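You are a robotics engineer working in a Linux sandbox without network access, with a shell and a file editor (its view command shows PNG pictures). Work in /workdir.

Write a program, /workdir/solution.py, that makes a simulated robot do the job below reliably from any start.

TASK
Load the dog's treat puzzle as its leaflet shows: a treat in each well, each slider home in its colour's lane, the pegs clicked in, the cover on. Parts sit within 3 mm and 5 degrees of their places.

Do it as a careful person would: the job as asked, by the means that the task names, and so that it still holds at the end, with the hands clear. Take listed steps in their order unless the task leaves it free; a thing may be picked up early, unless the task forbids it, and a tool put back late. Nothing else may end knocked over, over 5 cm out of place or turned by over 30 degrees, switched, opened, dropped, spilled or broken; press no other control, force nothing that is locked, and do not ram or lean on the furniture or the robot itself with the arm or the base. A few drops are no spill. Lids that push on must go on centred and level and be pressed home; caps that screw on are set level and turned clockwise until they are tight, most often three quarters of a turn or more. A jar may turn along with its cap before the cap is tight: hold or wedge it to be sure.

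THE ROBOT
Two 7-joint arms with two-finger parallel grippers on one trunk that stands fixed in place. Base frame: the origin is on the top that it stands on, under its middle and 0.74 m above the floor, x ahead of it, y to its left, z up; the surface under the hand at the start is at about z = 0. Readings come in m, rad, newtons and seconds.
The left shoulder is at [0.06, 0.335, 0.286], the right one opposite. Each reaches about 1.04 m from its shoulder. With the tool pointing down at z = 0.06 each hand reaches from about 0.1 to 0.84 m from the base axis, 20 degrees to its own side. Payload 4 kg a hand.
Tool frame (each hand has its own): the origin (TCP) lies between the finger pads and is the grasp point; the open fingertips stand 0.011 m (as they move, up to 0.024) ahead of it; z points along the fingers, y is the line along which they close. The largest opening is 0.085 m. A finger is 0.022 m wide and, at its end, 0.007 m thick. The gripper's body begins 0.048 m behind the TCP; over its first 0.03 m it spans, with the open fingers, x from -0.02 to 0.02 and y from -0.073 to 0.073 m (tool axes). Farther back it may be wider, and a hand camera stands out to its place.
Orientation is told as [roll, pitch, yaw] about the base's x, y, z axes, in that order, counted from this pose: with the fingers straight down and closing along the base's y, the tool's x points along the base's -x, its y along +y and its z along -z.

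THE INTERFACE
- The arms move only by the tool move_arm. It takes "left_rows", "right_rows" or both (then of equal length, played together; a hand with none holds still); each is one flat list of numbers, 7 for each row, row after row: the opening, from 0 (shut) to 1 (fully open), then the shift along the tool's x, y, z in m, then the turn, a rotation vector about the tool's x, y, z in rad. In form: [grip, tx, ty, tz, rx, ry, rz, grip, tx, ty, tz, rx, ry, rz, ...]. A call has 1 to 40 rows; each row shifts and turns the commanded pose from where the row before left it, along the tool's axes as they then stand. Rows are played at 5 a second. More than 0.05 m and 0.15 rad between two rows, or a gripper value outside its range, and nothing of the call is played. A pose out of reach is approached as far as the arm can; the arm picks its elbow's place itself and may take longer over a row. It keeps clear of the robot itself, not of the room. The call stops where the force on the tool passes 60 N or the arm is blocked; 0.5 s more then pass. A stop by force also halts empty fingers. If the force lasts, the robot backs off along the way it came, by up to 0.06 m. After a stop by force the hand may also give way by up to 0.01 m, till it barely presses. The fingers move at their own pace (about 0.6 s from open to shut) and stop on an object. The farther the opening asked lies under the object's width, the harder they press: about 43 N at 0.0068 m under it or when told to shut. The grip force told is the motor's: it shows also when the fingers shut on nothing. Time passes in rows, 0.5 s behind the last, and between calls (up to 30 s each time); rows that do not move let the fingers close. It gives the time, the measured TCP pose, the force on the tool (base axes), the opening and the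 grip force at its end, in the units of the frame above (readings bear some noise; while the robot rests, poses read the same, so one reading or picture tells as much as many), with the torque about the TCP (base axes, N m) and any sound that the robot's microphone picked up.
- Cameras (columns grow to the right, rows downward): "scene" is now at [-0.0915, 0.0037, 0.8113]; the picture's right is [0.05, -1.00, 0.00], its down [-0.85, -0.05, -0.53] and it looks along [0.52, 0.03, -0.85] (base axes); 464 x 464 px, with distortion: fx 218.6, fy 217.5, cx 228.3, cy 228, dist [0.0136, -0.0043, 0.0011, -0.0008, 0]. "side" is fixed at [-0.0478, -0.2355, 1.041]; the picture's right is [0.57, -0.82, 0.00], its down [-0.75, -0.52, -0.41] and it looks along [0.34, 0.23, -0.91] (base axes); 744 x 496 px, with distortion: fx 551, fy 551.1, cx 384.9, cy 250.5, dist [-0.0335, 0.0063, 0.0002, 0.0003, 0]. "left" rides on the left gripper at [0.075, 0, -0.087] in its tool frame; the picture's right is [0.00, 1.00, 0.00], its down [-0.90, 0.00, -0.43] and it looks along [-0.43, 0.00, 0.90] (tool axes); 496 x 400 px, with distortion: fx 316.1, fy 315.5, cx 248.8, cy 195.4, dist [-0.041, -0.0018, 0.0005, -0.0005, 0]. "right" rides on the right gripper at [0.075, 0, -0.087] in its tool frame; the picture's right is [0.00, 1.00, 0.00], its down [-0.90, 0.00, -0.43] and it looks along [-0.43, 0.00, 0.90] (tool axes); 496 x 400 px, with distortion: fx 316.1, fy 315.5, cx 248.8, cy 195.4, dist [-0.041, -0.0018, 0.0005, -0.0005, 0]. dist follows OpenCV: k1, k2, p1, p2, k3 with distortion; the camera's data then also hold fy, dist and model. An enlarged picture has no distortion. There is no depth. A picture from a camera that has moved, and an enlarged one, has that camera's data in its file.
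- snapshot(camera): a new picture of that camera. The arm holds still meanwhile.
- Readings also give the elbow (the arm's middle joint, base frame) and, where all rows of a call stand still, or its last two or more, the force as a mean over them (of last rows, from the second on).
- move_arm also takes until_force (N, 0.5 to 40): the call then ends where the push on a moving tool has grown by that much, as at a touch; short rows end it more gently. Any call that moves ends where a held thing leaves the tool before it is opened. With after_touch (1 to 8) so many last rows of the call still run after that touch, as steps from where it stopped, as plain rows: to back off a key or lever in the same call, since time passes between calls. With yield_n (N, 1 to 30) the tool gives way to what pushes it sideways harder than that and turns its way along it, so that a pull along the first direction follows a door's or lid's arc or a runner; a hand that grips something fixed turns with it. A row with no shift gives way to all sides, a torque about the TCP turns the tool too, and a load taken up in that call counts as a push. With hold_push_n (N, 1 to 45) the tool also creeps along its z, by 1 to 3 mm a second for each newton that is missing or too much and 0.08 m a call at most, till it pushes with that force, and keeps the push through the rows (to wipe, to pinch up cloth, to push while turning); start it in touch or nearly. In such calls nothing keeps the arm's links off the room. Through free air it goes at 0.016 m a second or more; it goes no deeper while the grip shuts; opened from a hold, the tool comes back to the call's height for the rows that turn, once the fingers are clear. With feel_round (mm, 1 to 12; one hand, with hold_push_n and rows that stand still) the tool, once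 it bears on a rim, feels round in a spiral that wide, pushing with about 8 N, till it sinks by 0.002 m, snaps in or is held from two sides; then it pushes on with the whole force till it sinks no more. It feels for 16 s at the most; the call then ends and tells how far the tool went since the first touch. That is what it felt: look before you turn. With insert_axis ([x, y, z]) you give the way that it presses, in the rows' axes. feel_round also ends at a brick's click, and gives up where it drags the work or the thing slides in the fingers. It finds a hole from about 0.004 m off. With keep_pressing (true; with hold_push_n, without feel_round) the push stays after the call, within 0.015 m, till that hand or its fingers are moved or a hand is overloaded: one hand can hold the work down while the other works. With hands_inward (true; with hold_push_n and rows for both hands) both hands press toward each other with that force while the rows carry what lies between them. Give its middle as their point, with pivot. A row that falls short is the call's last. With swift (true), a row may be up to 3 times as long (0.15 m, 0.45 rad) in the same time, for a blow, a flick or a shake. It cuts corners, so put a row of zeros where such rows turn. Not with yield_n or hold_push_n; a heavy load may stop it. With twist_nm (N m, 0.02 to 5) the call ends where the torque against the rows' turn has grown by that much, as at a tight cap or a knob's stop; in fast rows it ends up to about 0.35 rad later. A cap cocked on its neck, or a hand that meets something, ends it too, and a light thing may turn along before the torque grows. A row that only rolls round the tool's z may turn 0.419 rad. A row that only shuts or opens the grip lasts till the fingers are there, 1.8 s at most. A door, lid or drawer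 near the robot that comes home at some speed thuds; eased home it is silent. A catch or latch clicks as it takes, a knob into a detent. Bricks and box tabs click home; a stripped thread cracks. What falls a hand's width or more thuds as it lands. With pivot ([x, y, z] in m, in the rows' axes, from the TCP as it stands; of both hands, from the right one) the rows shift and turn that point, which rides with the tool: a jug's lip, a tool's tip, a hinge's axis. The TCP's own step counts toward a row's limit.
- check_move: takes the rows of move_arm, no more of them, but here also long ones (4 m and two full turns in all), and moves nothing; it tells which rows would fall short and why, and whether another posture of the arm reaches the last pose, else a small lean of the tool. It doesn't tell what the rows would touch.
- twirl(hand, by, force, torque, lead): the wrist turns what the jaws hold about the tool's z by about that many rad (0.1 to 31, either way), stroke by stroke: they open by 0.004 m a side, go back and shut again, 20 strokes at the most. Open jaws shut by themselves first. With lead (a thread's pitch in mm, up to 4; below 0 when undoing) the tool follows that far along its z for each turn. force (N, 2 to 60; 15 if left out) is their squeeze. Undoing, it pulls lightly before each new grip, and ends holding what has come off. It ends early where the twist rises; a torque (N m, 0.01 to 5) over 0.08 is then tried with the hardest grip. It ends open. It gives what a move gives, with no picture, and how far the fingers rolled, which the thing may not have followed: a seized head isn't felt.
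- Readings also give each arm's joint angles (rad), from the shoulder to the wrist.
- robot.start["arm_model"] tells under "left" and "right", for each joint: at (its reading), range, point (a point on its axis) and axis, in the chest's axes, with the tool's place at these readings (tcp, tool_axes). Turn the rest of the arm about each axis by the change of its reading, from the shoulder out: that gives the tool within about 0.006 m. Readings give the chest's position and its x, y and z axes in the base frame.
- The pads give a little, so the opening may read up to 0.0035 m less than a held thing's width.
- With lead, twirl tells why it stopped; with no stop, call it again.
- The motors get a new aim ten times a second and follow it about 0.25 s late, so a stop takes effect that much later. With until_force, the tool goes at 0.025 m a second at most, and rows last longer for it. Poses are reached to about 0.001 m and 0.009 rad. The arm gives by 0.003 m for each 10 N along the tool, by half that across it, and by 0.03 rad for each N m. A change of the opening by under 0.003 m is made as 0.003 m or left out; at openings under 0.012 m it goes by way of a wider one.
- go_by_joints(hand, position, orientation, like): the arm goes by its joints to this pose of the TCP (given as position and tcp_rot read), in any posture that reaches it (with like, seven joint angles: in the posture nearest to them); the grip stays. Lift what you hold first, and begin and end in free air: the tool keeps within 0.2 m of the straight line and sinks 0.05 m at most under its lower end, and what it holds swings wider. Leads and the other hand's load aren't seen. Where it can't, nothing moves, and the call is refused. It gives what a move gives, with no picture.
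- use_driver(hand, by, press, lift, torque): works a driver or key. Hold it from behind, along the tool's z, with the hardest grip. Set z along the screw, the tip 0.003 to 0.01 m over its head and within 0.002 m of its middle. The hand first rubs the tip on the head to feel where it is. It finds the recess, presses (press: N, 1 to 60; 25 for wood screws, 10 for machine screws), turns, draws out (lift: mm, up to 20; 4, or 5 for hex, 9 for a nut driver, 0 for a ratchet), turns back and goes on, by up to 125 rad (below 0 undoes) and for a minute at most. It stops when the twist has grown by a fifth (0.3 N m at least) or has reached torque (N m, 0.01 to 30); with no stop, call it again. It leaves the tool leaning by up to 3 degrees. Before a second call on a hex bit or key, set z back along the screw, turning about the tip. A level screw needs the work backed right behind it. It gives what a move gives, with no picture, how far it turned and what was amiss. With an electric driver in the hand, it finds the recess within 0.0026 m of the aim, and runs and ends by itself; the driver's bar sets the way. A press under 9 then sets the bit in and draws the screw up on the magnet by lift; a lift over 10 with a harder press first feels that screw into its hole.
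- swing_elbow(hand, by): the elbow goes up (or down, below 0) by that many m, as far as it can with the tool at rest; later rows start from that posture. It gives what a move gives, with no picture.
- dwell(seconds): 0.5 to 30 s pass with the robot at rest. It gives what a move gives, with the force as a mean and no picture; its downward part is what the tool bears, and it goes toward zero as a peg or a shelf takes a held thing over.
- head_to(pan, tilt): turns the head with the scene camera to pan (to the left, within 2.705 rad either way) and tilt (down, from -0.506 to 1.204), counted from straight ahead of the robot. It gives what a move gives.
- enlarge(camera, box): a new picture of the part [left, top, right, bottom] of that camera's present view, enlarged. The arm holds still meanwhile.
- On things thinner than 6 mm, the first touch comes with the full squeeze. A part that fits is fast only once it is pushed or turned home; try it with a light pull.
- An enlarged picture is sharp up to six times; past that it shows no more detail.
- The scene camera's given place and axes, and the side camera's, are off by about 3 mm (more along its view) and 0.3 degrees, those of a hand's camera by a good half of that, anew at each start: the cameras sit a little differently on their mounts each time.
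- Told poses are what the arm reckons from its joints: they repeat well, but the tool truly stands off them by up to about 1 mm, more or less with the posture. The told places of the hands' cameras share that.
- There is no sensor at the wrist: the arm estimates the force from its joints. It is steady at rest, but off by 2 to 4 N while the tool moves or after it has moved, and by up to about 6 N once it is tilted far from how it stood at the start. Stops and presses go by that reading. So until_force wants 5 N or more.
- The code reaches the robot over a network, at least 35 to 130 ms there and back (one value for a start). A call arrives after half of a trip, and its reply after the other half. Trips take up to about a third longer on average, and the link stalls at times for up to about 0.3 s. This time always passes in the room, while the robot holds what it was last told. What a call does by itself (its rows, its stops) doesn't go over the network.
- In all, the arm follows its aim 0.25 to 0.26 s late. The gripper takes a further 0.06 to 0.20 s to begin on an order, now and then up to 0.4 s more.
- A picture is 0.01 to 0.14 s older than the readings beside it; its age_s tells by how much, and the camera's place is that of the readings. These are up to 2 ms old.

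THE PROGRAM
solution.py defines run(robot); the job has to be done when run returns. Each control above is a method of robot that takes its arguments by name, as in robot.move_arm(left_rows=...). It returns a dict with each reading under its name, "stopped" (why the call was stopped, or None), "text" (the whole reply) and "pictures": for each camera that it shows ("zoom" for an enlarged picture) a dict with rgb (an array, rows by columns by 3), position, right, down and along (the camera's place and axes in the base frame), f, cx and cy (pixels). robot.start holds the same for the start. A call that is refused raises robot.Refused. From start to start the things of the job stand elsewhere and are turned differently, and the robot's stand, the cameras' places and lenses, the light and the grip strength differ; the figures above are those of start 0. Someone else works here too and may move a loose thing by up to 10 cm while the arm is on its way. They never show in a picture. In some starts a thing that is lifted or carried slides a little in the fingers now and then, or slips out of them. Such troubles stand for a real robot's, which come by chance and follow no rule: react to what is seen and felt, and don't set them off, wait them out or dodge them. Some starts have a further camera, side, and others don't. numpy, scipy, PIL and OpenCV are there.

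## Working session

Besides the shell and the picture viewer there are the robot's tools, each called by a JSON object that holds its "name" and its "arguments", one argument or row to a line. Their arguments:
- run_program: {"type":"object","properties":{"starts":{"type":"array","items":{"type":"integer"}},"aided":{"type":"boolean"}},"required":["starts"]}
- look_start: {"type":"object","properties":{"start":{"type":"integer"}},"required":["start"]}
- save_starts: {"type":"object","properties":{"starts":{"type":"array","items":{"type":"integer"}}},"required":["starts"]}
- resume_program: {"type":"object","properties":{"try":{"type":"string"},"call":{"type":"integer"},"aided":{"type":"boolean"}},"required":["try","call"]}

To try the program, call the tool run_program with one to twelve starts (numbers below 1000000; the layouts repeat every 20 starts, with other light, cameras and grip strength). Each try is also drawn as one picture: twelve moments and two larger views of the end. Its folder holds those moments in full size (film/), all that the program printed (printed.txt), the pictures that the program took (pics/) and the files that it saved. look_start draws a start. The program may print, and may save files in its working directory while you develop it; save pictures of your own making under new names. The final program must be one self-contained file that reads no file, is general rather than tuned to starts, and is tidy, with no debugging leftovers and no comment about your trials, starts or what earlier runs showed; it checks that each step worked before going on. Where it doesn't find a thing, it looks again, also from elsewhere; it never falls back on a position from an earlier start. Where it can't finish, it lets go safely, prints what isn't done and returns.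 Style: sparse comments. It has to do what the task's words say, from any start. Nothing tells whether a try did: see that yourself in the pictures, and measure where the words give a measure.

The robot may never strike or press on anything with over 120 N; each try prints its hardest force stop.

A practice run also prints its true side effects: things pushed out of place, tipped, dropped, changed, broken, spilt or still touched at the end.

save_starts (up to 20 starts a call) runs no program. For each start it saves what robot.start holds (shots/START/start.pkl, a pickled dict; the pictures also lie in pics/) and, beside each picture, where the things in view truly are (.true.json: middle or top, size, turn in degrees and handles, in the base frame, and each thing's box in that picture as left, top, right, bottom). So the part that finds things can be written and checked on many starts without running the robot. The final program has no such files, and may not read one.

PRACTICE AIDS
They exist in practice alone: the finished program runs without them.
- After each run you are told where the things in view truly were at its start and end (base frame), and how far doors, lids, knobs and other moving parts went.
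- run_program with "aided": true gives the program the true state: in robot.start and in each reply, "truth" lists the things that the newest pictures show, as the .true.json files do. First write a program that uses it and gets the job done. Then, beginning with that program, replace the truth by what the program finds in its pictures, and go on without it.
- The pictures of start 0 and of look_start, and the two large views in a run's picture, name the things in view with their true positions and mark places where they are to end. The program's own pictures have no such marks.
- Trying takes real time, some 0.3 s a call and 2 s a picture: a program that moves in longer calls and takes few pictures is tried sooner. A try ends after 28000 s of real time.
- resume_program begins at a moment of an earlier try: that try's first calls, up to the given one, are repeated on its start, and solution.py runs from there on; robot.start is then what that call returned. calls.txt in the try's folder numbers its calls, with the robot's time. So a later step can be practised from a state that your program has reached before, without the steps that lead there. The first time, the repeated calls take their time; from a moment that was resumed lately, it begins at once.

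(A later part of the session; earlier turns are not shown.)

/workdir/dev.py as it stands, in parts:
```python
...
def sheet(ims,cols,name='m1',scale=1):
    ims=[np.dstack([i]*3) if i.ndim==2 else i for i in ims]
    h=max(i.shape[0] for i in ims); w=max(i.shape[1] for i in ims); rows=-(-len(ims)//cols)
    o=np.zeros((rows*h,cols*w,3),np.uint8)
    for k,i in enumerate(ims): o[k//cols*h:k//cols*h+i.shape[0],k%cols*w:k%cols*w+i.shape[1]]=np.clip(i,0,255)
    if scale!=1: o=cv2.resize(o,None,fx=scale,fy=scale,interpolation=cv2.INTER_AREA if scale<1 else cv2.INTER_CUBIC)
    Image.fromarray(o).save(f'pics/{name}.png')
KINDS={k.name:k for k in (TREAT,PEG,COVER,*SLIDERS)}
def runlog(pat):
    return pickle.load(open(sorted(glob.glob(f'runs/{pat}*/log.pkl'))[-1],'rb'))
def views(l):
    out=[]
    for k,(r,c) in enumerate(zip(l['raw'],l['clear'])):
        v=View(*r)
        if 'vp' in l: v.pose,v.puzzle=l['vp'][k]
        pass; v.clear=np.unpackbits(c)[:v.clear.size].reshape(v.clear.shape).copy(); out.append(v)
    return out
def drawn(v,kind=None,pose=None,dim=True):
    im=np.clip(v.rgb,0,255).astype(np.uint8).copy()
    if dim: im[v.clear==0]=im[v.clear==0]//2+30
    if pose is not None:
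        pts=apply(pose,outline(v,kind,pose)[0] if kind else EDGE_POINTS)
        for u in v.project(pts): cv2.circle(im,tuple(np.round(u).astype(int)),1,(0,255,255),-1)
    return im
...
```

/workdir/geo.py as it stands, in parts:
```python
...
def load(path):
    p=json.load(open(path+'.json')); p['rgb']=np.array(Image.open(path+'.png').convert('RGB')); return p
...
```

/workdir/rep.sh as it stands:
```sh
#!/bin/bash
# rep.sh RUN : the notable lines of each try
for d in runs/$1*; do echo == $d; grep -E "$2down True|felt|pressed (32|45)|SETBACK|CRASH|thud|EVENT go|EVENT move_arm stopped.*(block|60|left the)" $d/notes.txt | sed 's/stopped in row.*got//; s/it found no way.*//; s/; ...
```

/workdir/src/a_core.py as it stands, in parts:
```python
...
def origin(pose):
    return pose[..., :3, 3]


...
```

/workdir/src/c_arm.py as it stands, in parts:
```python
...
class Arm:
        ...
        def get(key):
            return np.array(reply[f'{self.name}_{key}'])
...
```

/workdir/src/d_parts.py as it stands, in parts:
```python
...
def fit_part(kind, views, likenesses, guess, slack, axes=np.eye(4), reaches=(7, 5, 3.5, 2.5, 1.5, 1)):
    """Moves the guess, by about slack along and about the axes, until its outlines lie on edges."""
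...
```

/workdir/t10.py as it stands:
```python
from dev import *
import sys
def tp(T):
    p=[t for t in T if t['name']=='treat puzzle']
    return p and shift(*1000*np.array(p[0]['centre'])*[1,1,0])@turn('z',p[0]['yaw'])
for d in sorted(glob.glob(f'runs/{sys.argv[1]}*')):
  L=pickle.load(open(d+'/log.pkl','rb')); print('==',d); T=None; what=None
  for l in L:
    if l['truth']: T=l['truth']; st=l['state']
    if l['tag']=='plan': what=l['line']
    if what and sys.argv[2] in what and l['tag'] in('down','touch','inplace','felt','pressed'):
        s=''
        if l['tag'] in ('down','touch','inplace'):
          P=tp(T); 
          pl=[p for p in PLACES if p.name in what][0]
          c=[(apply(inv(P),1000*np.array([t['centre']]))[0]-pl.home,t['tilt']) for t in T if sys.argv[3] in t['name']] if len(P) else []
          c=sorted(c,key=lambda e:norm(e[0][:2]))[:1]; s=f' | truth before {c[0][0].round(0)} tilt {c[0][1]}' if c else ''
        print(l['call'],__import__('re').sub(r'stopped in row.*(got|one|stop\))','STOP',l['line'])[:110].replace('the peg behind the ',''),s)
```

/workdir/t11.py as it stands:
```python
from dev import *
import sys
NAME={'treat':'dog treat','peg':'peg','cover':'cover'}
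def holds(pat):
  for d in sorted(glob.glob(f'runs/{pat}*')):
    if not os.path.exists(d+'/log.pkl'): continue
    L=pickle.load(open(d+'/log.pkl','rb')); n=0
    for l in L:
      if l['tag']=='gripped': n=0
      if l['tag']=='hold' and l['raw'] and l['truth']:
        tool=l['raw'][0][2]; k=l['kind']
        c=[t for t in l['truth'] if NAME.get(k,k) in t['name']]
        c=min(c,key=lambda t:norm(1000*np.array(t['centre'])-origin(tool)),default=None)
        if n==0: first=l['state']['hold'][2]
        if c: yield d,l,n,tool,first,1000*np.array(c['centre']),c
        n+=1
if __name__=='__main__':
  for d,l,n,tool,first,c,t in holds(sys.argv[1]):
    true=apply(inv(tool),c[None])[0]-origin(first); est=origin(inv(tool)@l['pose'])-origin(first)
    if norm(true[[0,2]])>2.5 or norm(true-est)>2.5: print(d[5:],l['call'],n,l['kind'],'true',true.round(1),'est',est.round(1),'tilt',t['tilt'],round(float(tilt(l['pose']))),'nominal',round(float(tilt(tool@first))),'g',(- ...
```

{"name": "run_program", "arguments": {
  "starts": [45,46,48,49],
  "aided": true
}}

```text
start 45: the program ran to its end; ended at 1096 s after 604 calls; force stops 0; side effects: none; picture: runs/017_start45/film.png
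truly, at the start (base frame, m): treat puzzle middle [0.309, -0.004, 0.019], turned 15.0 degrees; round dog treat middle [0.456, 0.382, 0.018], turned -145.0 degrees; round dog treat middle [0.32, 0.255, 0.018], turned 112.0 degrees; round dog treat middle [0.456, 0.267, 0.018], turned -17.0 degrees; round dog treat middle [0.341, 0.359, 0.018], turned 66.0 degrees; red slider middle [0.311, -0.231, 0.025], turned 158.0 degrees; yellow slider middle [0.208, -0.344, 0.022], turned -32.0 degrees; blue slider middle [0.364, -0.398, 0.022], turned 104.0 degrees; round cover middle [0.208, -0.268, 0.03], turned -74.0 degrees; locking peg middle [0.288, 0.389, 0.021], turned 178.0 degrees; locking peg middle [0.454, 0.317, 0.021], turned -16.0 degrees; locking peg middle [0.281, 0.311, 0.021], turned 179.0 degrees; treat puzzle leaflet middle [0.595, 0.216, 0.133], turned -89.0 degrees; treat board middle [0.357, 0.275, 0.012], turned -91.0 degrees; oil lamp leaflet middle [0.619, -0.25, 0.133], turned -90.0 degrees; slider board middle [0.345, -0.275, 0.005], turned -90.0 degrees
truly, at the end (base frame, m): treat puzzle middle [0.309, -0.002, 0.019], turned 15.0 degrees; round dog treat middle [0.268, 0.031, 0.015], turned 145.0 degrees; round dog treat middle [0.208, 0.015, 0.015], turned 26.0 degrees; round dog treat middle [0.389, 0.064, 0.015], turned 0.0 degrees; round dog treat middle [0.327, 0.047, 0.015], turned 88.0 degrees; red slider middle [0.207, 0.016, 0.041], turned -165.0 degrees; yellow slider middle [0.267, 0.032, 0.041], turned -165.0 degrees; blue slider middle [0.327, 0.049, 0.041], turned -165.0 degrees; round cover middle [0.389, 0.065, 0.051], turned -58.0 degrees; locking peg middle [0.219, -0.026, 0.036], turned 27.0 degrees; locking peg middle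 [0.339, 0.006, 0.036], turned -131.0 degrees; locking peg middle [0.279, -0.01, 0.036], turned -107.0 degrees; slider board middle [0.345, -0.275, 0.005], turned -90.0 degrees; treat board middle [0.357, 0.275, 0.012], turned -91.0 degrees; oil lamp leaflet middle [0.619, -0.25, 0.133], turned -90.0 degrees; treat puzzle leaflet middle [0.595, 0.216, 0.133], turned -89.0 degrees
The puzzle is loaded.

start 46: the program ran to its end; ended at 1086 s after 604 calls; force stops 0; side effects: none; picture: runs/017_start46/film.png
truly, at the start (base frame, m): treat puzzle middle [0.312, -0.032, 0.019], turned 177.0 degrees; round dog treat middle [0.435, 0.217, 0.018], turned -1.0 degrees; round dog treat middle [0.27, 0.278, 0.018], turned -153.0 degrees; round dog treat middle [0.32, 0.338, 0.012], turned -168.0 degrees; round dog treat middle [0.334, 0.217, 0.018], turned -37.0 degrees; red slider middle [0.229, -0.32, 0.025], turned -118.0 degrees; yellow slider middle [0.381, -0.311, 0.025], turned 41.0 degrees; blue slider middle [0.227, -0.232, 0.025], turned 1.0 degrees; round cover middle [0.311, -0.444, 0.031], turned -142.0 degrees; locking peg middle [0.419, 0.3, 0.021], turned 27.0 degrees; locking peg middle [0.349, 0.074, 0.011], turned -70.0 degrees; locking peg middle [0.499, 0.248, 0.011], turned 170.0 degrees; treat puzzle leaflet middle [0.609, 0.173, 0.133], turned -90.0 degrees; treat board middle [0.334, 0.216, 0.012], turned -92.0 degrees; oil lamp leaflet middle [0.619, -0.3, 0.133], turned -90.0 degrees; slider board middle [0.267, -0.311, 0.005], turned -99.0 degrees
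truly, at the end (base frame, m): treat puzzle middle [0.312, -0.032, 0.019], turned 177.0 degrees; round dog treat middle [0.403, -0.079, 0.015], turned 13.0 degrees; round dog treat middle [0.279, -0.073, 0.015], turned -158.0 degrees; round dog treat middle [0.214, -0.07, 0.015], turned 11.0 degrees; round dog treat middle [0.341, -0.077, 0.015], turned -109.0 degrees; red slider middle [0.403, -0.08, 0.041], turned 178.0 degrees; yellow slider middle [0.341, -0.078, 0.041], turned 177.0 degrees; blue slider middle [0.279, -0.075, 0.041], turned -3.0 degrees; round cover middle [0.214, -0.072, 0.051], turned 76.0 degrees; locking peg middle [0.405, -0.036, 0.036], turned 178.0 degrees; locking peg middle [0.281, -0.031, 0.036], turned -39.0 degrees; locking peg middle [0.343, -0.034, 0.036], turned -126.0 degrees; slider board middle [0.267, -0.311, 0.005], turned -99.0 degrees; treat board middle [0.334, 0.216, 0.012], turned -92.0 degrees; oil lamp leaflet middle [0.619, -0.3, 0.133], turned -90.0 degrees
The puzzle is loaded.

start 48: the program ran to its end; ended at 1279 s after 674 calls; force stops 0; side effects: none; picture: runs/017_start48/film.png
truly, at the start (base frame, m): treat puzzle middle [0.32, -0.009, 0.019], turned -93.0 degrees; round dog treat middle [0.247, 0.281, 0.018], turned 74.0 degrees; round dog treat middle [0.311, 0.362, 0.018], turned -98.0 degrees; round dog treat middle [0.182, 0.205, 0.018], turned -109.0 degrees; round dog treat middle [0.255, 0.398, 0.008], turned 15.0 degrees; red slider middle [0.222, -0.403, 0.024], turned -118.0 degrees; yellow slider middle [0.398, -0.232, 0.025], turned -27.0 degrees; blue slider middle [0.184, -0.237, 0.023], turned 162.0 degrees; round cover middle [0.326, -0.375, 0.035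], turned 146.0 degrees; locking peg middle [0.2, 0.378, 0.021], turned 133.0 degrees; locking peg middle [0.307, 0.148, 0.011], turned -83.0 degrees; locking peg middle [0.4, 0.183, 0.021], turned -177.0 degrees; treat puzzle leaflet middle [0.557, 0.231, 0.133], turned -91.0 degrees; oil lamp leaflet middle [0.569, -0.25, 0.133], turned -90.0 degrees; slider board middle [0.31, -0.29, 0.005], turned -92.0 degrees; treat board middle [0.295, 0.275, 0.012], turned -90.0 degrees
truly, at the end (base frame, m): treat puzzle middle [0.32, -0.009, 0.019], turned -93.0 degrees; round dog treat middle [0.372, 0.082, 0.015], turned 56.0 degrees; round dog treat middle [0.359, -0.043, 0.015], turned -114.0 degrees; round dog treat middle [0.365, 0.02, 0.015], turned 141.0 degrees; round dog treat middle [0.359, -0.106, 0.015], turned -3.0 degrees; red slider middle [0.369, 0.082, 0.041], turned -93.0 degrees; yellow slider middle [0.366, 0.02, 0.041], turned -93.0 degrees; blue slider middle [0.363, -0.042, 0.041], turned -93.0 degrees; round cover middle [0.358, -0.107, 0.051], turned -157.0 degrees; locking peg middle [0.325, 0.084, 0.036], turned -106.0 degrees; locking peg middle [0.319, -0.04, 0.036], turned -64.0 degrees; locking peg middle [0.322, 0.022, 0.036], turned -81.0 degrees; slider board middle [0.31, -0.29, 0.005], turned -92.0 degrees; treat board middle [0.295, 0.275, 0.012], turned -90.0 degrees; oil lamp leaflet middle [0.569, -0.25, 0.133], turned -90.0 degrees; treat puzzle leaflet middle [0.557, 0.231, 0.133], turned -91.0 degrees
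Setback: the peg is not where it was
The puzzle is loaded.

start 49: the program ran to its end; ended at 1379 s after 763 calls; force stops 0; side effects: none; picture: runs/017_start49/film.png
truly, at the start (base frame, m): treat puzzle middle [0.314, 0.052, 0.019], turned -171.0 degrees; round dog treat middle [0.436, 0.426, 0.018], turned -94.0 degrees; round dog treat middle [0.331, 0.36, 0.018], turned -174.0 degrees; round dog treat middle [0.334, 0.434, 0.018], turned -61.0 degrees; round dog treat middle [0.402, 0.211, 0.013], turned -85.0 degrees; red slider middle [0.247, -0.227, 0.025], turned -42.0 degrees; yellow slider middle [0.255, -0.34, 0.022], turned -13.0 degrees; blue slider middle [0.443, -0.239, 0.024], turned -98.0 degrees; round cover middle [0.464, -0.159, 0.031], turned -111.0 degrees; locking peg middle [0.325, 0.272, 0.021], turned 8.0 degrees; locking peg middle [0.268, 0.27, 0.021], turned 92.0 degrees; locking peg middle [0.118, 0.42, 0.011], turned 169.0 degrees; treat puzzle leaflet middle [0.581, 0.315, 0.133], turned -90.0 degrees; slider board middle [0.319, -0.227, 0.005], turned -98.0 degrees; oil lamp leaflet middle [0.619, -0.2, 0.133], turned -90.0 degrees; treat board middle [0.336, 0.339, 0.012], turned -96.0 degrees
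truly, at the end (base frame, m): treat puzzle middle [0.315, 0.047, 0.019], turned -171.0 degrees; round dog treat middle [0.353, 0.011, 0.015], turned -149.0 degrees; round dog treat middle [0.227, -0.009, 0.015], turned 92.0 degrees; round dog treat middle [0.292, 0.0, 0.015], turned -172.0 degrees; round dog treat middle [0.414, 0.02, 0.015], turned -153.0 degrees; red slider middle [0.413, 0.018, 0.041], turned 9.0 degrees; yellow slider middle [0.352, 0.008, 0.041], turned 9.0 degrees; blue slider middle [0.291, -0.001, 0.041], turned 9.0 degrees; round cover middle [0.227, -0.01, 0.051], turned -80.0 degrees; locking peg middle [0.407, 0.061, 0.036], turned -88.0 degrees; locking peg middle [0.346, 0.052, 0.036], turned 28.0 degrees; locking peg middle [0.284, 0.042, 0.036], turned -115.0 degrees; treat board middle [0.336, 0.339, 0.012], turned -96.0 degrees; slider board middle [0.319, -0.227, 0.005], turned -98.0 degrees; treat puzzle leaflet middle [0.581, 0.315, 0.133], turned -90.0 degrees
Setback: stopped (right hand): the held thing left the tool; the commanded pose is now the measured one
Setback: the blue slider does not go in
The puzzle is loaded.
```

```bash
cd /workdir && export OMP_NUM_THREADS=1 && ./rep.sh 017 '' 30; python3 t10.py 017 "the peg" peg | head -120
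```

```text
== runs/017_start45
380 736 down True [ 0.15 -0.15  6.8 ] [ 3.3 -1.7  0.4] 0.00 0.00
384 741 down True [-0.23 -0.3   6.43] [ 2.5 -3.6  0.1] 0.00 0.00
389 746 down True [-0.05 -0.3   6.67] [ 2.7 -2.8  0.5] 1.50 0.00
396 754 down True [0.37 0.74 6.61] [ 1.4 -2.1  1.8] -1.50 0.00
401 759 down True [-0.1  -0.14  6.67] [ 2.5 -0.5  1.7] 0.00 0.80
408 766 down True [-0.37 -0.29  6.08] [ 0.7 -1.2  0. ] 0.00 -0.80
== runs/017_start46
241 490 down True [ 0.47 -0.27 11.07] [ 0.7 -2.3  1.6] 0.00 0.00
464 875 down True [ 0.24 -0.9   7.61] [-0.5  1.2  1.4] 0.00 0.00
536 992 down True [-0.3  -0.15  1.16] [ 1.2 -1.5 -5. ] 0.00 0.00
== runs/017_start48
318 655 down True [ 0.32 -0.73 11.07] [-0.9 -0.2  1.9] 0.00 0.00
322 658 down True [-0.39 -0.86 10.6 ] [0.1 0.6 0.9] 0.00 0.00
328 663 down True [-0.56 -0.46 11.07] [1.3 0.3 0.3] 0.90 0.00
402 775 SETBACK the peg is not where it was
533 1051 down True [-0.52 -0.31  7.43] [ 0.1 -0.6 -2.4] 0.00 0.00
601 1181 down True [ 0.15 -0.06  5.23] [0.4 3.  0.2] 0.00 0.00
605 1186 down True [ 0.33 -0.41  5.23] [-1.3  2.3 -0.6] 0.00 0.00
== runs/017_start49
268 552 EVENT go_by_joints stopped (right hand): the held thing left the tool 
268 552 SETBACK stopped (right hand): the held thing left the tool
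380 770 down True [-0.18  0.56 11.03] [0.  0.7 0.6] 0.00 0.00
384 773 down True [ 0.28 -0.06 10.66] [ 0.9 -1.7  2.7] 0.00 0.00
389 776 down True [ 0.16  0.47 10.89] [ 0.2 -0.5  2.3] 0.90 0.00
394 780 down True [-0.35  0.18 11.63] [0.5 0.9 1.1] -0.90 0.00
398 783 down True [-0.39  1.22 11.54] [1.2 1.5 1.6] 0.00 0.60
404 788 down True [ 0.44  0.14 10.23] [ 0.5 -0.4  0.1] 0.00 -0.60
409 792 down True [ 0.28 -0.6   7.36] [ 0.9  0.2 -0.4] 1.80 0.00
416 797 down True [-0.64  0.29  9.94] [ 0.6 -0.6  0.1] -1.80 0.00
422 802 down True [ 0.09  0.42 11.31] [ 0.1 -2.5 -0.5] 0.90 0.60
429 807 down True [-0.28 -0.16 10.4 ] [1.  0.  2.8] -0.90 -0.60
434 811 down True [-0.27  0.33 11.09] [ 0.5 -0.3  0.9] 0.90 -0.60
440 816 down True [ 0.41  0.47 11.93] [ 1.5 -1.1  2.2] -0.90 0.60
440 816 SETBACK the blue slider does not go in
== runs/017_start45
380 down True [ 0.15 -0.15  6.8 ] [ 3.3 -1.7  0.4] 0.00 0.00  | truth before [ 2. -1. 30.] tilt 1
384 down True [-0.23 -0.3   6.43] [ 2.5 -3.6  0.1] 0.00 0.00  | truth before [ 3. -0. 31.] tilt 1
389 down True [-0.05 -0.3   6.67] [ 2.7 -2.8  0.5] 1.50 0.00  | truth before [ 3. -0. 31.] tilt 1
396 down True [0.37 0.74 6.61] [ 1.4 -2.1  1.8] -1.50 0.00  | truth before [ 2.  0. 30.] tilt 0
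401 down True [-0.1  -0.14  6.67] [ 2.5 -0.5  1.7] 0.00 0.80  | truth before [ 4. -0. 31.] tilt 1
408 down True [-0.37 -0.29  6.08] [ 0.7 -1.2  0. ] 0.00 -0.80  | truth before [ 4. -1. 30.] tilt 1
414 down False [-0.32  0.1   0.75] [ 1.8 -2.4  3.5] 3.00 0.00  | truth before [ 3.  1. 31.] tilt 1
424 inplace red slider [ 0.25 -0.12  9.35] 0.86 0.83  | truth before [-0. -0.  8.] tilt 1
429 touch False [0.31 0.37 0.32] [ 0.9 -0.5  8. ] heard: snap  | truth before [-0. -0.  8.] tilt 1
430 pressed 15 None [ 0.21  0.07 -0.28] [ 0.2 -0.2 14.4] [-158.99 -304.03]  
479 down False [0.13 0.21 0.92] [ 0.6 -1.5  2.7] 0.00 0.00  | truth before [-0. -0. 28.] tilt 0
489 inplace yellow slider [ 0.39 -0.01  7.28] 1.18 0.93  | truth before [-0. -0.  7.] tilt 1
494 touch True [-0.33  0.84  3.42] [ 1.8 -0.8  1.5]   | truth before [-0. -0.  7.] tilt 1
495 pressed 15 None [-0.83 -0.36 -0.38] [-0.5 -2.3 16.4] [-218.83 -320.16] heard: snap 
542 down False [ 0.3  -1.18  0.43] [ 4.1 -4.2  4.3] 0.00 0.00  | truth before [-1. -0. 29.] tilt 2
551 inplace blue slider [-0.07 -0.26  6.34] 1.51 0.98  | truth before [ 0. -1.  6.] tilt 2
556 touch True [-0.09 -0.38  4.42] [ 1.5 -0.5  0.5]   | truth before [ 0. -1.  6.] tilt 2
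557 pressed 15 None [-1.09  0.62  0.02] [-0.9  0.7 16.6] [-279.59  325.62] heard: snap 
== runs/017_start46
399 down False [-0.15 -0.29  0.48] [2.2 0.5 4. ] 0.00 0.00  | truth before [ 1. -1. 30.] tilt 0
408 inplace red slider [0.74 0.   7.04] 1.79 0.93  | truth before [ 1. -1.  7.] tilt 1
413 touch False [ 1.04 -0.09  2.02] [-0.4 -0.9  8.4]   | truth before [ 1. -1.  7.] tilt 1
414 pressed 15 None [ 1.14  0.31 -0.38] [-1.1  0.1 16.3] [-345.46  364.51] heard: snap 
464 down True [ 0.24 -0.9   7.61] [-0.5  1.2  1.4] 0.00 0.00  | truth before [-1. -0. 28.] tilt 1
471 down False [ 0.44 -0.29  2.94] [-0.4 -1.5  6.1] 0.00 0.00  | truth before [-1. -1. 29.] tilt 1
480 inplace yellow slider [-0.04 -0.14  7.42] 0.83 0.88  | truth before [-0. -1.  7.] tilt 1
485 touch True [ 0.5  -0.49  4.72] [ 0.6 -0.9 -0.4]   | truth before [-0. -1.  7.] tilt 1
486 pressed 15 None [-0.1  -0.09 -0.08] [-2.   1.2 15.8] [-283.4   362.11] heard: snap 
536 down True [-0.3  -0.15  1.16] [ 1.2 -1.5 -5. ] 0.00 0.00  | truth before [-1. -1. 28.] tilt 0
545 inplace blue slider [0.26 0.15 6.95] 0.69 0.96  | truth before [0. 0. 7.] tilt 1
550 touch True [ 0.44 -0.1   5.02] [0.9 0.3 0.5]   | truth before [0. 0. 7.] tilt 1
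551 pressed 15 None [ 1.24 -0.4   3.92] [-0.1  0.5 15.4] [-221.96  359.1 ]  
553 touch True [-0.76  0.6   4.12] [-0.1 -1.4  1. ]   | truth before [0. 0. 7.] tilt 1
554 pressed 22 None [-0.96  1.2  -0.28] [ 0.5  0.6 21.5] [-221.96  359.1 ] heard: snap 
== runs/017_start48
468 down False [-0.19  0.72  1.68] [-0.5 -1.6  4.8] 0.00 0.00  | truth before [-0. -0. 29.] tilt 1
478 inplace red slider [-0.07 -0.07  8.63] 0.48 0.96  | truth before [-0. -0.  8.] tilt 0
483 touch True [ 0.36 -0.72  4.82] [ 0.5 -0.4  1.2]   | truth before [-0. -0.  8.] tilt 0
484 pressed 15 None [ 0.06 -0.32 -0.18] [-2.2  2.7 16.3] [-263.84  246.28] heard: snap 
533 down True [-0.52 -0.31  7.43] [ 0.1 -0.6 -2.4] 0.00 0.00  | truth before [-1. -0. 29.] tilt 4
537 down False [-0.01 -0.51  2.2 ] [ 2.3 -2.4  3.1] 0.00 0.00  | truth before [-0. -0. 29.] tilt 3
546 inplace yellow slider [ 0.56 -0.05  8.55] 1.62 0.96  | truth before [-0. -0.  8.] tilt 2
551 touch True [ 0.78 -0.83  5.42] [-0.2  0.3  2. ]   | truth before [-0. -0.  8.] tilt 2
552 pressed 15 None [-0.42  0.67 -0.18] [-0.9  2.  15.2] [-260.62  308.37] heard: snap 
601 down True [ 0.15 -0.06  5.23] [0.4 3.  0.2] 0.00 0.00  | truth before [-0.  2. 31.] tilt 1
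605 down True [ 0.33 -0.41  5.23] [-1.3  2.3 -0.6] 0.00 0.00  | truth before [ 1.  1. 30.] tilt 1
610 down False [ 0.09 -0.23  0.73] [ 0.7 -1.6  1.4] 1.50 0.00  | truth before [ 1.  1. 30.] tilt 0
619 inplace blue slider [ 0.28 -0.16  9.82] 0.36 0.82  | truth before [ 0.  0. 10.] tilt 0
624 touch True [0.83 0.41 5.22] [ 0.9 -1.9 -1.4]   | truth before [ 0.  0. 10.] tilt 0
625 pressed 15 None [ 0.23 -0.39  0.32] [ 0.2 -3.3 14.4] [-259.67 -290.49] heard: snap 
== runs/017_start49
590 down False [-0.13  0.22  1.36] [4.6 3.7 1.7] 0.00 0.00  | truth before [ 0.  1. 29.] tilt 1
599 inplace red slider [0.09 0.86 9.95] 1.75 0.86  | truth before [ 0.  1. 10.] tilt 2
604 touch True [ 0.42 -0.5   5.32] [ 1.7  2.3 -0.6]   | truth before [ 0.  1. 10.] tilt 2
605 pressed 15 None [-0.48 -0.    3.52] [-0.1  2.5 15.1] [-347.48  269.9 ]  
607 touch False [-0.38  0.2   0.72] [-0.3  1.4 12. ] heard: snap  | truth before [ 0.  1. 10.] tilt 2
608 pressed 22 None [-0.98  0.5  -0.38] [-3.4  4.3 23.3] [-347.48  269.9 ]  
634 down False [-0.15  0.02  2.86] [ 1.4 -2.4  6. ] 0.00 0.00  | truth before [ 1.  0. 29.] tilt 0
644 inplace yellow slider [-0.07 -0.03  8.68] 0.18 0.94  | truth before [-0. -1.  8.] tilt 0
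649 touch True [ 0.5  -0.19  4.92] [ 1.1  1.5 -0.7]   | truth before [-0. -1.  8.] tilt 0
650 pressed 15 None [-0.1   0.01 -0.08] [-0.6  2.2 15.4] [-286.    279.51] heard: snap 
695 down False [ 0.16 -0.43  0.82] [0.5 0.9 3.3] 0.00 0.00  | truth before [-1. -0. 29.] tilt 0
705 inplace blue slider [-0.15  0.31  8.49] 0.51 0.92  | truth before [ 0. -0.  9.] tilt 0
710 touch True [0.4  0.67 4.62] [ 0.4 -0.4  0.5]   | truth before [ 0. -0.  9.] tilt 0
711 pressed 15 None [0.4  1.07 3.32] [-0.4 -1.1 15.5] [-223.5  -372.73]  
713 touch True [-0.5  -1.43  3.32] [1.  1.6 0.2]   | truth before [ 0. -0.  9.] tilt 0
714 pressed 22 None [-0.7  -1.33 -0.68] [-0.1  0.7 22.1] [-223.5  -372.73] heard: snap 
```

```bash
cd /workdir && export OMP_NUM_THREADS=1 && python3 t11.py 017 | head -40; sed -n '/^3[5-9][0-9] /p;/^4[0-1][0-9] /p' runs/017_start49/notes.txt | cut -c1-150 | head -50; python3 - <<'E'
from dev import *
L=runlog('017_start49')
S=[l for l in L if 370<=l['call']<=384 and l['raw']]
for l in S:
    print(l['call'],l['line'][:80])
    for t in l['truth']:
        if 'blue' in t['name'] or t['name']=='treat puzzle': print('   ',t)
sheet([drawn(v,KINDS.get(l['kind']),l['pose']) for l in S[-4:] for v in views(l)],2)
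E
```

```text
017_start45 164 1 treat true [-1.8 -0.8  0.3] est [-0.3  1.7 -0.5] tilt 0 0 nominal 0 g [-0. -0.  1.] 0.71
017_start45 167 2 treat true [-1.6 -0.1 -0.1] est [-0.4  2.1 -1. ] tilt 0 0 nominal 0 g [-0.  0.  1.] 0.74
017_start45 373 1 peg true [ 0.5 -0.2  1.5] est [-0.2  1.5  4.5] tilt 1 0 nominal 0 g [ 0.7 -0.   0.7] 0.66
017_start45 376 2 peg true [ 1.2 -0.4  2.2] est [0.  1.2 4.8] tilt 1 1 nominal 0 g [ 0.7 -0.   0.7] 0.72
017_start45 382 3 peg true [ 0.9 -0.2  2.1] est [0.1 1.6 5.1] tilt 1 0 nominal 0 g [ 0.7 -0.   0.7] 0.73
017_start45 386 4 peg true [1.  0.  1.8] est [-0.   1.5  4.9] tilt 1 0 nominal 1 g [0.7 0.  0.7] 0.72
017_start45 391 5 peg true [ 1.4 -0.6  2. ] est [0.  1.5 4.8] tilt 0 0 nominal 0 g [ 0.7 -0.   0.7] 0.73
017_start45 398 6 peg true [ 0.5 -0.1  2.2] est [-0.   1.3  4.7] tilt 1 0 nominal 1 g [0.7 0.  0.7] 0.72
017_start45 403 7 peg true [ 1.8 -0.1  2.1] est [0.2 1.7 5.1] tilt 1 0 nominal 1 g [ 0.7 -0.   0.7] 0.74
017_start45 410 8 peg true [ 0.9 -0.4  2.4] est [0.1 1.5 4.9] tilt 1 0 nominal 1 g [ 0.7 -0.   0.7] 0.71
017_start46 325 0 blue slider true [ 2.  -0.3  0.6] est [-0.4 -1.2  1. ] tilt 0 1 nominal 0 g [-0. -0.  1.] 0.81
017_start46 451 0 peg true [1.6 0.1 2.4] est [ 0.1 -0.2  1.1] tilt 90 90 nominal 90 g [-0.7  0.   0.7] 0.78
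017_start46 522 0 peg true [ 1.6 -0.2  2.5] est [ 0.1 -0.4  1. ] tilt 90 90 nominal 90 g [-0.8 -0.   0.6] 0.78
017_start48 330 5 yellow slider true [ 1.3 -0.  -0.1] est [-0.6  1.7  0.8] tilt 2 0 nominal 1 g [-0. -0.  1.] 0.83
017_start48 525 1 peg true [-1.4 -0.   2.5] est [-0.1 -0.3  0.9] tilt 4 0 nominal 0 g [0.7 0.  0.7] 0.60
017_start49 406 8 blue slider true [-0.6  1.1 -1.8] est [-2.2  0.5  1.7] tilt 2 2 nominal 2 g [-0.2  0.   1. ] 0.69
017_start49 431 12 blue slider true [-0.4  1.  -2.1] est [-0.  -1.8 -0.7] tilt 2 2 nominal 3 g [-0.2  0.   1. ] 0.48
350 721 puzzle [0.03 0.36 0.11] 0.77
352 728 slid None [-1.65  0.8  -0.82] [ 0.91 -8.22  1.  ] 
358 739 puzzle [ 1.22 -1.59 -0.09] 0.78
361 743 puzzle [-0.21  0.11 -0.  ] 0.82
361 743 inplace the yellow slider home [-0.32  0.44  0.3 ] 0.43 1.51
361 743 plan the blue slider home 2.63 3.09 []
364 753 pregrasp right 8.63 [-0.14  0.08 -0.36] 1.06
367 757 gripped 18.10 37.30 [ 1.  -1.   0.7] [ 0.39 -0.4   0.18]
370 759 hold [-0.39 -0.24 -0.2 ] [-0.01 -0.2  -1.19] 0.83
373 764 hold [ 0.01  0.33 -0.63] [ 0.01  0.28 -6.19] 0.91
374 764 puzzle [0.02 0.66 0.04] 0.80
376 766 hold [-0.29 -0.09 -0.43] [ 0.02 -0.22 -5.3 ] 0.84
377 766 puzzle [ 0.05  0.14 -0.06] 0.81
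380 770 EVENT move_arm stopped in row 5 (right hand): the force on the tool changed by as much as was asked; the commanded pose now lies on the row's 
380 770 down True [-0.18  0.56 11.03] [0.  0.7 0.6] 0.00 0.00
382 771 hold [-0.39 -0.31 -0.3 ] [ 0.02 -1.16 -5.64] 0.89
383 771 puzzle [ 0.09 -0.17 -0.09] 0.81
384 773 EVENT move_arm stopped in row 4 (right hand): the force on the tool changed by as much as was asked; the commanded pose now lies on the row's 
384 773 down True [ 0.28 -0.06 10.66] [ 0.9 -1.7  2.7] 0.00 0.00
386 773 hold [-0.5   0.16 -0.74] [ 0.02 -1.5  -6.08] 0.88
387 773 puzzle [-0.16  0.08  0.03] 0.81
389 776 EVENT move_arm stopped in row 5 (right hand): the force on the tool changed by as much as was asked; the commanded pose now lies on the row's 
389 776 down True [ 0.16  0.47 10.89] [ 0.2 -0.5  2.3] 0.90 0.00
391 777 hold [-0.55 -0.27 -1.12] [ 0.02 -1.17 -6.01] 0.85
392 777 puzzle [-0.03  0.13 -0.  ] 0.79
394 780 EVENT move_arm stopped in row 5 (right hand): the force on the tool changed by as much as was asked; the commanded pose now lies on the row's 
394 780 down True [-0.35  0.18 11.63] [0.5 0.9 1.1] -0.90 0.00
396 781 hold [-0.53  0.21 -0.75] [ 0.02 -2.01 -7.05] 0.88
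397 781 puzzle [-0.18 -0.12 -0.03] 0.81
398 783 EVENT move_arm stopped in row 5 (right hand): the force on the tool changed by as much as was asked; the commanded pose now lies on the row's 
398 783 down True [-0.39  1.22 11.54] [1.2 1.5 1.6] 0.00 0.60
400 784 hold [-0.45  0.21 -0.84] [ 0.01 -2.24 -7.37] 0.89
401 784 puzzle [ 0.19  0.03 -0.04] 0.81
404 788 EVENT move_arm stopped in row 6 (right hand): the force on the tool changed by as much as was asked; the commanded pose now lies on the row's 
404 788 down True [ 0.44  0.14 10.23] [ 0.5 -0.4  0.1] 0.00 -0.60
406 788 hold [-2.16  0.52  1.69] [-0.   -0.31 -7.33] 0.69
407 788 puzzle [0.05 0.01 0.05] 0.80
409 792 EVENT move_arm stopped in row 7 (right hand): the force on the tool changed by as much as was asked; the commanded pose now lies on the row's 
409 792 down True [ 0.28 -0.6   7.36] [ 0.9  0.2 -0.4] 1.80 0.00
411 792 hold [-0.42  0.2  -0.81] [ 0.01 -1.2  -8.53] 0.70
412 792 puzzle [-0.17  0.08 -0.03] 0.80
416 797 EVENT move_arm stopped in row 6 (right hand): the force on the tool changed by as much as was asked; the commanded pose now lies on the row's 
416 797 down True [-0.64  0.29  9.94] [ 0.6 -0.6  0.1] -1.80 0.00
418 798 hold [-0.08 -1.37 -0.91] [ 0.02 -0.53 -4.61] 0.54
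419 798 puzzle [ 0.21 -0.25 -0.08] 0.80
370 hold [-0.39 -0.24 -0.2 ] [-0.01 -0.2  -1.19] 0.83
    {'name': 'treat puzzle', 'centre': [0.315, 0.049, 0.019], 'size': [0.26, 0.175, 0.038], 'yaw': -172.0, 'tilt': 0, 'foot_top_z': [0.0, 0.038]}
    {'name': 'blue slider', 'centre': [0.443, -0.239, 0.061], 'size': [0.045, 0.056, 0.03], 'yaw': -98.0, 'tilt': 21, 'foot_top_z': [0.037, 0.085]}
373 hold [ 0.01  0.33 -0.63] [ 0.01  0.28 -6.19] 0.91
    {'name': 'treat puzzle', 'centre': [0.315, 0.049, 0.019], 'size': [0.26, 0.175, 0.038], 'yaw': -172.0, 'tilt': 0, 'foot_top_z': [0.0, 0.038]}
    {'name': 'blue slider', 'centre': [0.276, 0.103, 0.079], 'size': [0.045, 0.056, 0.03], 'yaw': 13.0, 'tilt': 1, 'foot_top_z': [0.063, 0.095]}
374 puzzle [0.02 0.66 0.04] 0.80
    {'name': 'treat puzzle', 'centre': [0.315, 0.049, 0.019], 'size': [0.26, 0.175, 0.038], 'yaw': -172.0, 'tilt': 0, 'foot_top_z': [0.0, 0.038]}
    {'name': 'blue slider', 'centre': [0.276, 0.103, 0.079], 'size': [0.045, 0.056, 0.03], 'yaw': 13.0, 'tilt': 2, 'foot_top_z': [0.063, 0.095]}
376 hold [-0.29 -0.09 -0.43] [ 0.02 -0.22 -5.3 ] 0.84
    {'name': 'treat puzzle', 'centre': [0.315, 0.049, 0.019], 'size': [0.26, 0.175, 0.038], 'yaw': -172.0, 'tilt': 0, 'foot_top_z': [0.0, 0.038]}
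    {'name': 'blue slider', 'centre': [0.276, 0.103, 0.057], 'size': [0.045, 0.056, 0.03], 'yaw': 9.0, 'tilt': 1, 'foot_top_z': [0.041, 0.072]}
377 puzzle [ 0.05  0.14 -0.06] 0.81
    {'name': 'treat puzzle', 'centre': [0.315, 0.049, 0.019], 'size': [0.26, 0.175, 0.038], 'yaw': -172.0, 'tilt': 0, 'foot_top_z': [0.0, 0.038]}
    {'name': 'blue slider', 'centre': [0.276, 0.103, 0.057], 'size': [0.045, 0.056, 0.03], 'yaw': 9.0, 'tilt': 1, 'foot_top_z': [0.041, 0.073]}
382 hold [-0.39 -0.31 -0.3 ] [ 0.02 -1.16 -5.64] 0.89
    {'name': 'treat puzzle', 'centre': [0.315, 0.049, 0.019], 'size': [0.26, 0.175, 0.038], 'yaw': -172.0, 'tilt': 0, 'foot_top_z': [0.0, 0.038]}
    {'name': 'blue slider', 'centre': [0.276, 0.102, 0.057], 'size': [0.045, 0.056, 0.03], 'yaw': 10.0, 'tilt': 1, 'foot_top_z': [0.042, 0.073]}
383 puzzle [ 0.09 -0.17 -0.09] 0.81
    {'name': 'treat puzzle', 'centre': [0.315, 0.049, 0.019], 'size': [0.26, 0.175, 0.038], 'yaw': -172.0, 'tilt': 0, 'foot_top_z': [0.0, 0.038]}
    {'name': 'blue slider', 'centre': [0.276, 0.102, 0.057], 'size': [0.045, 0.056, 0.03], 'yaw': 10.0, 'tilt': 1, 'foot_top_z': [0.042, 0.073]}
```

View /workdir/pics/m1.png

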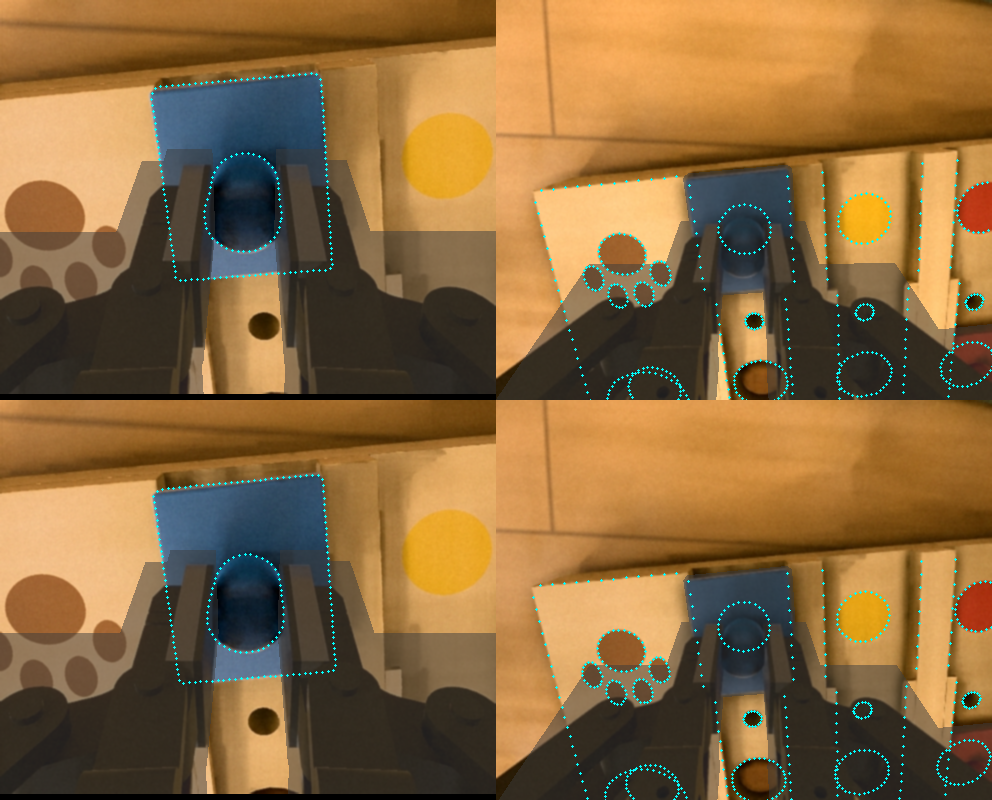

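```bash
cd /workdir && export OMP_NUM_THREADS=1 && cat > t16.py <<'E'
from dev import *
import sys
def yaw(p): return np.degrees(np.arctan2(p[1,0],p[0,0]))
for d in sorted(glob.glob(f'runs/{sys.argv[1]}*')):
  L=pickle.load(open(d+'/log.pkl','rb')); n=0
  for i,l in enumerate(L):
    if l['tag']=='gripped': n=0
    if l['tag']=='hold' and 'slider' in l['kind']:
        n+=1
        if n<3: continue
        v=views(l)[0]; tool=l['raw'][0][2]; k=KINDS[l['kind']]
        t=[t for t in l['truth'] if t['name']==l['kind']]
        p2,q=fit_part(k,[v],[None],l['pose'],np.array([1,1,.6,.1,2,8]),tool,(2,1.2,.7,.7))
        P=L[i+1]['pose'] if L[i+1]['tag']=='puzzle' else None
        nxt=L[i+2]['line'][:40] if L[i+2]['tag']=='down' else ''
        w=lambda a:(a+90)%180-90
        print(d[5:],l['call'],l['kind'][:3],'est-true %.1f'%(w(yaw(l['pose'])-t[0]['yaw']) if t else 99),'refit-est %.1f'%w(yaw(p2)-yaw(l['pose'])),origin(inv(l['pose'])@p2),'q %.2f %s'%(q,l['line'][-4:]),nxt)
E
python3 t16.py 017; python3 t16.py 016
```

```text
017_start45 245 red est-true 0.3 refit-est -0.3 [-0.11  0.01 -0.2 ] q 0.85 0.85 down False [-0.4  -0.24  0.33] [ 2.1 -2.
017_start45 290 yel est-true -0.1 refit-est 0.1 [-0.03 -0.31  0.52] q 0.85 0.83 down False [-0.56 -0.2  -0.17] [ 1.2 -0.
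017_start45 332 blu est-true -0.2 refit-est 0.0 [-0.02  0.33 -0.32] q 0.87 0.86 down False [0.02 0.24 0.49] [ 1.2 -1.   
017_start46 239 red est-true 0.3 refit-est 0.1 [ 0.05  0.22 -0.59] q 0.87 0.87 down True [ 0.47 -0.27 11.07] [ 0.7 -2.3
017_start46 243 red est-true 0.0 refit-est -0.0 [-0.    0.08 -0.38] q 0.78 0.77 down False [-0.38 -0.47  0.96] [ 0.1 -1.
017_start46 284 yel est-true -0.4 refit-est 0.1 [ 0.01 -0.08 -0.  ] q 0.91 0.91 down False [0.96 0.3  0.32] [ 1.8 -0.2 -
017_start46 330 blu est-true -0.1 refit-est 0.0 [-0.04  0.21 -0.4 ] q 0.89 0.89 down False [ 0.72 -0.39  0.17] [ 0. -1. 
017_start48 273 red est-true 0.4 refit-est -0.2 [ 0.08  0.56 -0.36] q 0.78 0.76 down False [ 0.1  -0.57  0.83] [-1.3  0.
017_start48 313 yel est-true 0.1 refit-est -0.2 [ 0.09  0.26 -0.57] q 0.84 0.82 down True [ 0.32 -0.73 11.07] [-0.9 -0.2
017_start48 320 yel est-true -0.5 refit-est 0.1 [-0.09  0.22 -0.47] q 0.83 0.84 down True [-0.39 -0.86 10.6 ] [0.1 0.6 0
017_start48 324 yel est-true -0.5 refit-est 0.0 [-0.06  0.34 -0.75] q 0.83 0.82 down True [-0.56 -0.46 11.07] [1.3 0.3 0
017_start48 330 yel est-true -0.4 refit-est 0.1 [-0.09  0.34 -0.64] q 0.85 0.83 down False [-0.05 -0.26  0.08] [-0.2  0.
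017_start48 372 blu est-true 0.0 refit-est 0.0 [0.02 0.01 0.28] q 0.95 0.96 down False [ 0.15 -0.05  0.3 ] [ 1.3 -2.
017_start49 231 red est-true 0.3 refit-est 0.4 [ 0.16 -0.14 -0.22] q 0.78 0.77 down False [ 0.67 -0.29  0.01] [ 0.3  1.
017_start49 335 yel est-true -0.3 refit-est -0.0 [ 0.01 -0.15 -0.28] q 0.81 0.80 down False [ 0.86 -0.39 -0.12] [-0.9  0.
017_start49 376 blu est-true -1.2 refit-est 0.2 [-0.03  0.05 -0.12] q 0.85 0.84 down True [-0.18  0.56 11.03] [0.  0.7 0
017_start49 382 blu est-true -1.3 refit-est 0.1 [-0.05  0.08 -0.3 ] q 0.89 0.89 down True [ 0.28 -0.06 10.66] [ 0.9 -1.7
017_start49 386 blu est-true -1.4 refit-est 0.2 [-0.07  0.01 -0.11] q 0.89 0.88 down True [ 0.16  0.47 10.89] [ 0.2 -0.5
017_start49 391 blu est-true -1.0 refit-est 0.5 [ 0.22  0.01 -0.45] q 0.89 0.85 down True [-0.35  0.18 11.63] [0.5 0.9 1
017_start49 396 blu est-true -1.0 refit-est 0.0 [-0.05 -0.13 -0.12] q 0.90 0.88 down True [-0.39  1.22 11.54] [1.2 1.5 1
017_start49 400 blu est-true -0.5 refit-est 0.9 [-0.23 -0.27  0.14] q 0.90 0.89 down True [ 0.44  0.14 10.23] [ 0.5 -0.4
017_start49 406 blu est-true -2.3 refit-est 2.1 [ 0.21 -0.54  1.84] q 0.83 0.69 down True [ 0.28 -0.6   7.36] [ 0.9  0.2
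017_start49 411 blu est-true -2.5 refit-est 1.6 [ 0.44  0.06 -0.06] q 0.85 0.70 down True [-0.64  0.29  9.94] [ 0.6 -0.6
017_start49 418 blu est-true -6.9 refit-est 6.7 [-1.27  0.3   0.12] q 0.84 0.54 down True [ 0.09  0.42 11.31] [ 0.1 -2.5
017_start49 424 blu est-true -1.9 refit-est 1.3 [-0.01 -0.01 -0.16] q 0.87 0.80 down True [-0.28 -0.16 10.4 ] [1.  0.  2
017_start49 431 blu est-true -9.9 refit-est 4.3 [-0.25 -0.15  0.88] q 0.60 0.48 down True [-0.27  0.33 11.09] [ 0.5 -0.3
017_start49 436 blu est-true -4.7 refit-est 3.9 [-0.11  0.19 -0.18] q 0.89 0.58 down True [ 0.41  0.47 11.93] [ 1.5 -1.1
017_start49 519 blu est-true -0.4 refit-est 0.1 [ 0.02 -0.08 -0.2 ] q 0.83 0.83 down False [ 0.54 -0.52  0.3 ] [ 0.3  0.
016_start41 227 red est-true 0.2 refit-est -0.1 [ 0.04  0.13 -0.38] q 0.89 1.06 Traceback (most recent call last):
  File "/workdir/t16.py", line 11, in <module>
    v=views(l)[0]; tool=l['raw'][0][2]; k=KINDS[l['kind']]
      ~~~~~~~~^^^
IndexError: list index out of range
```

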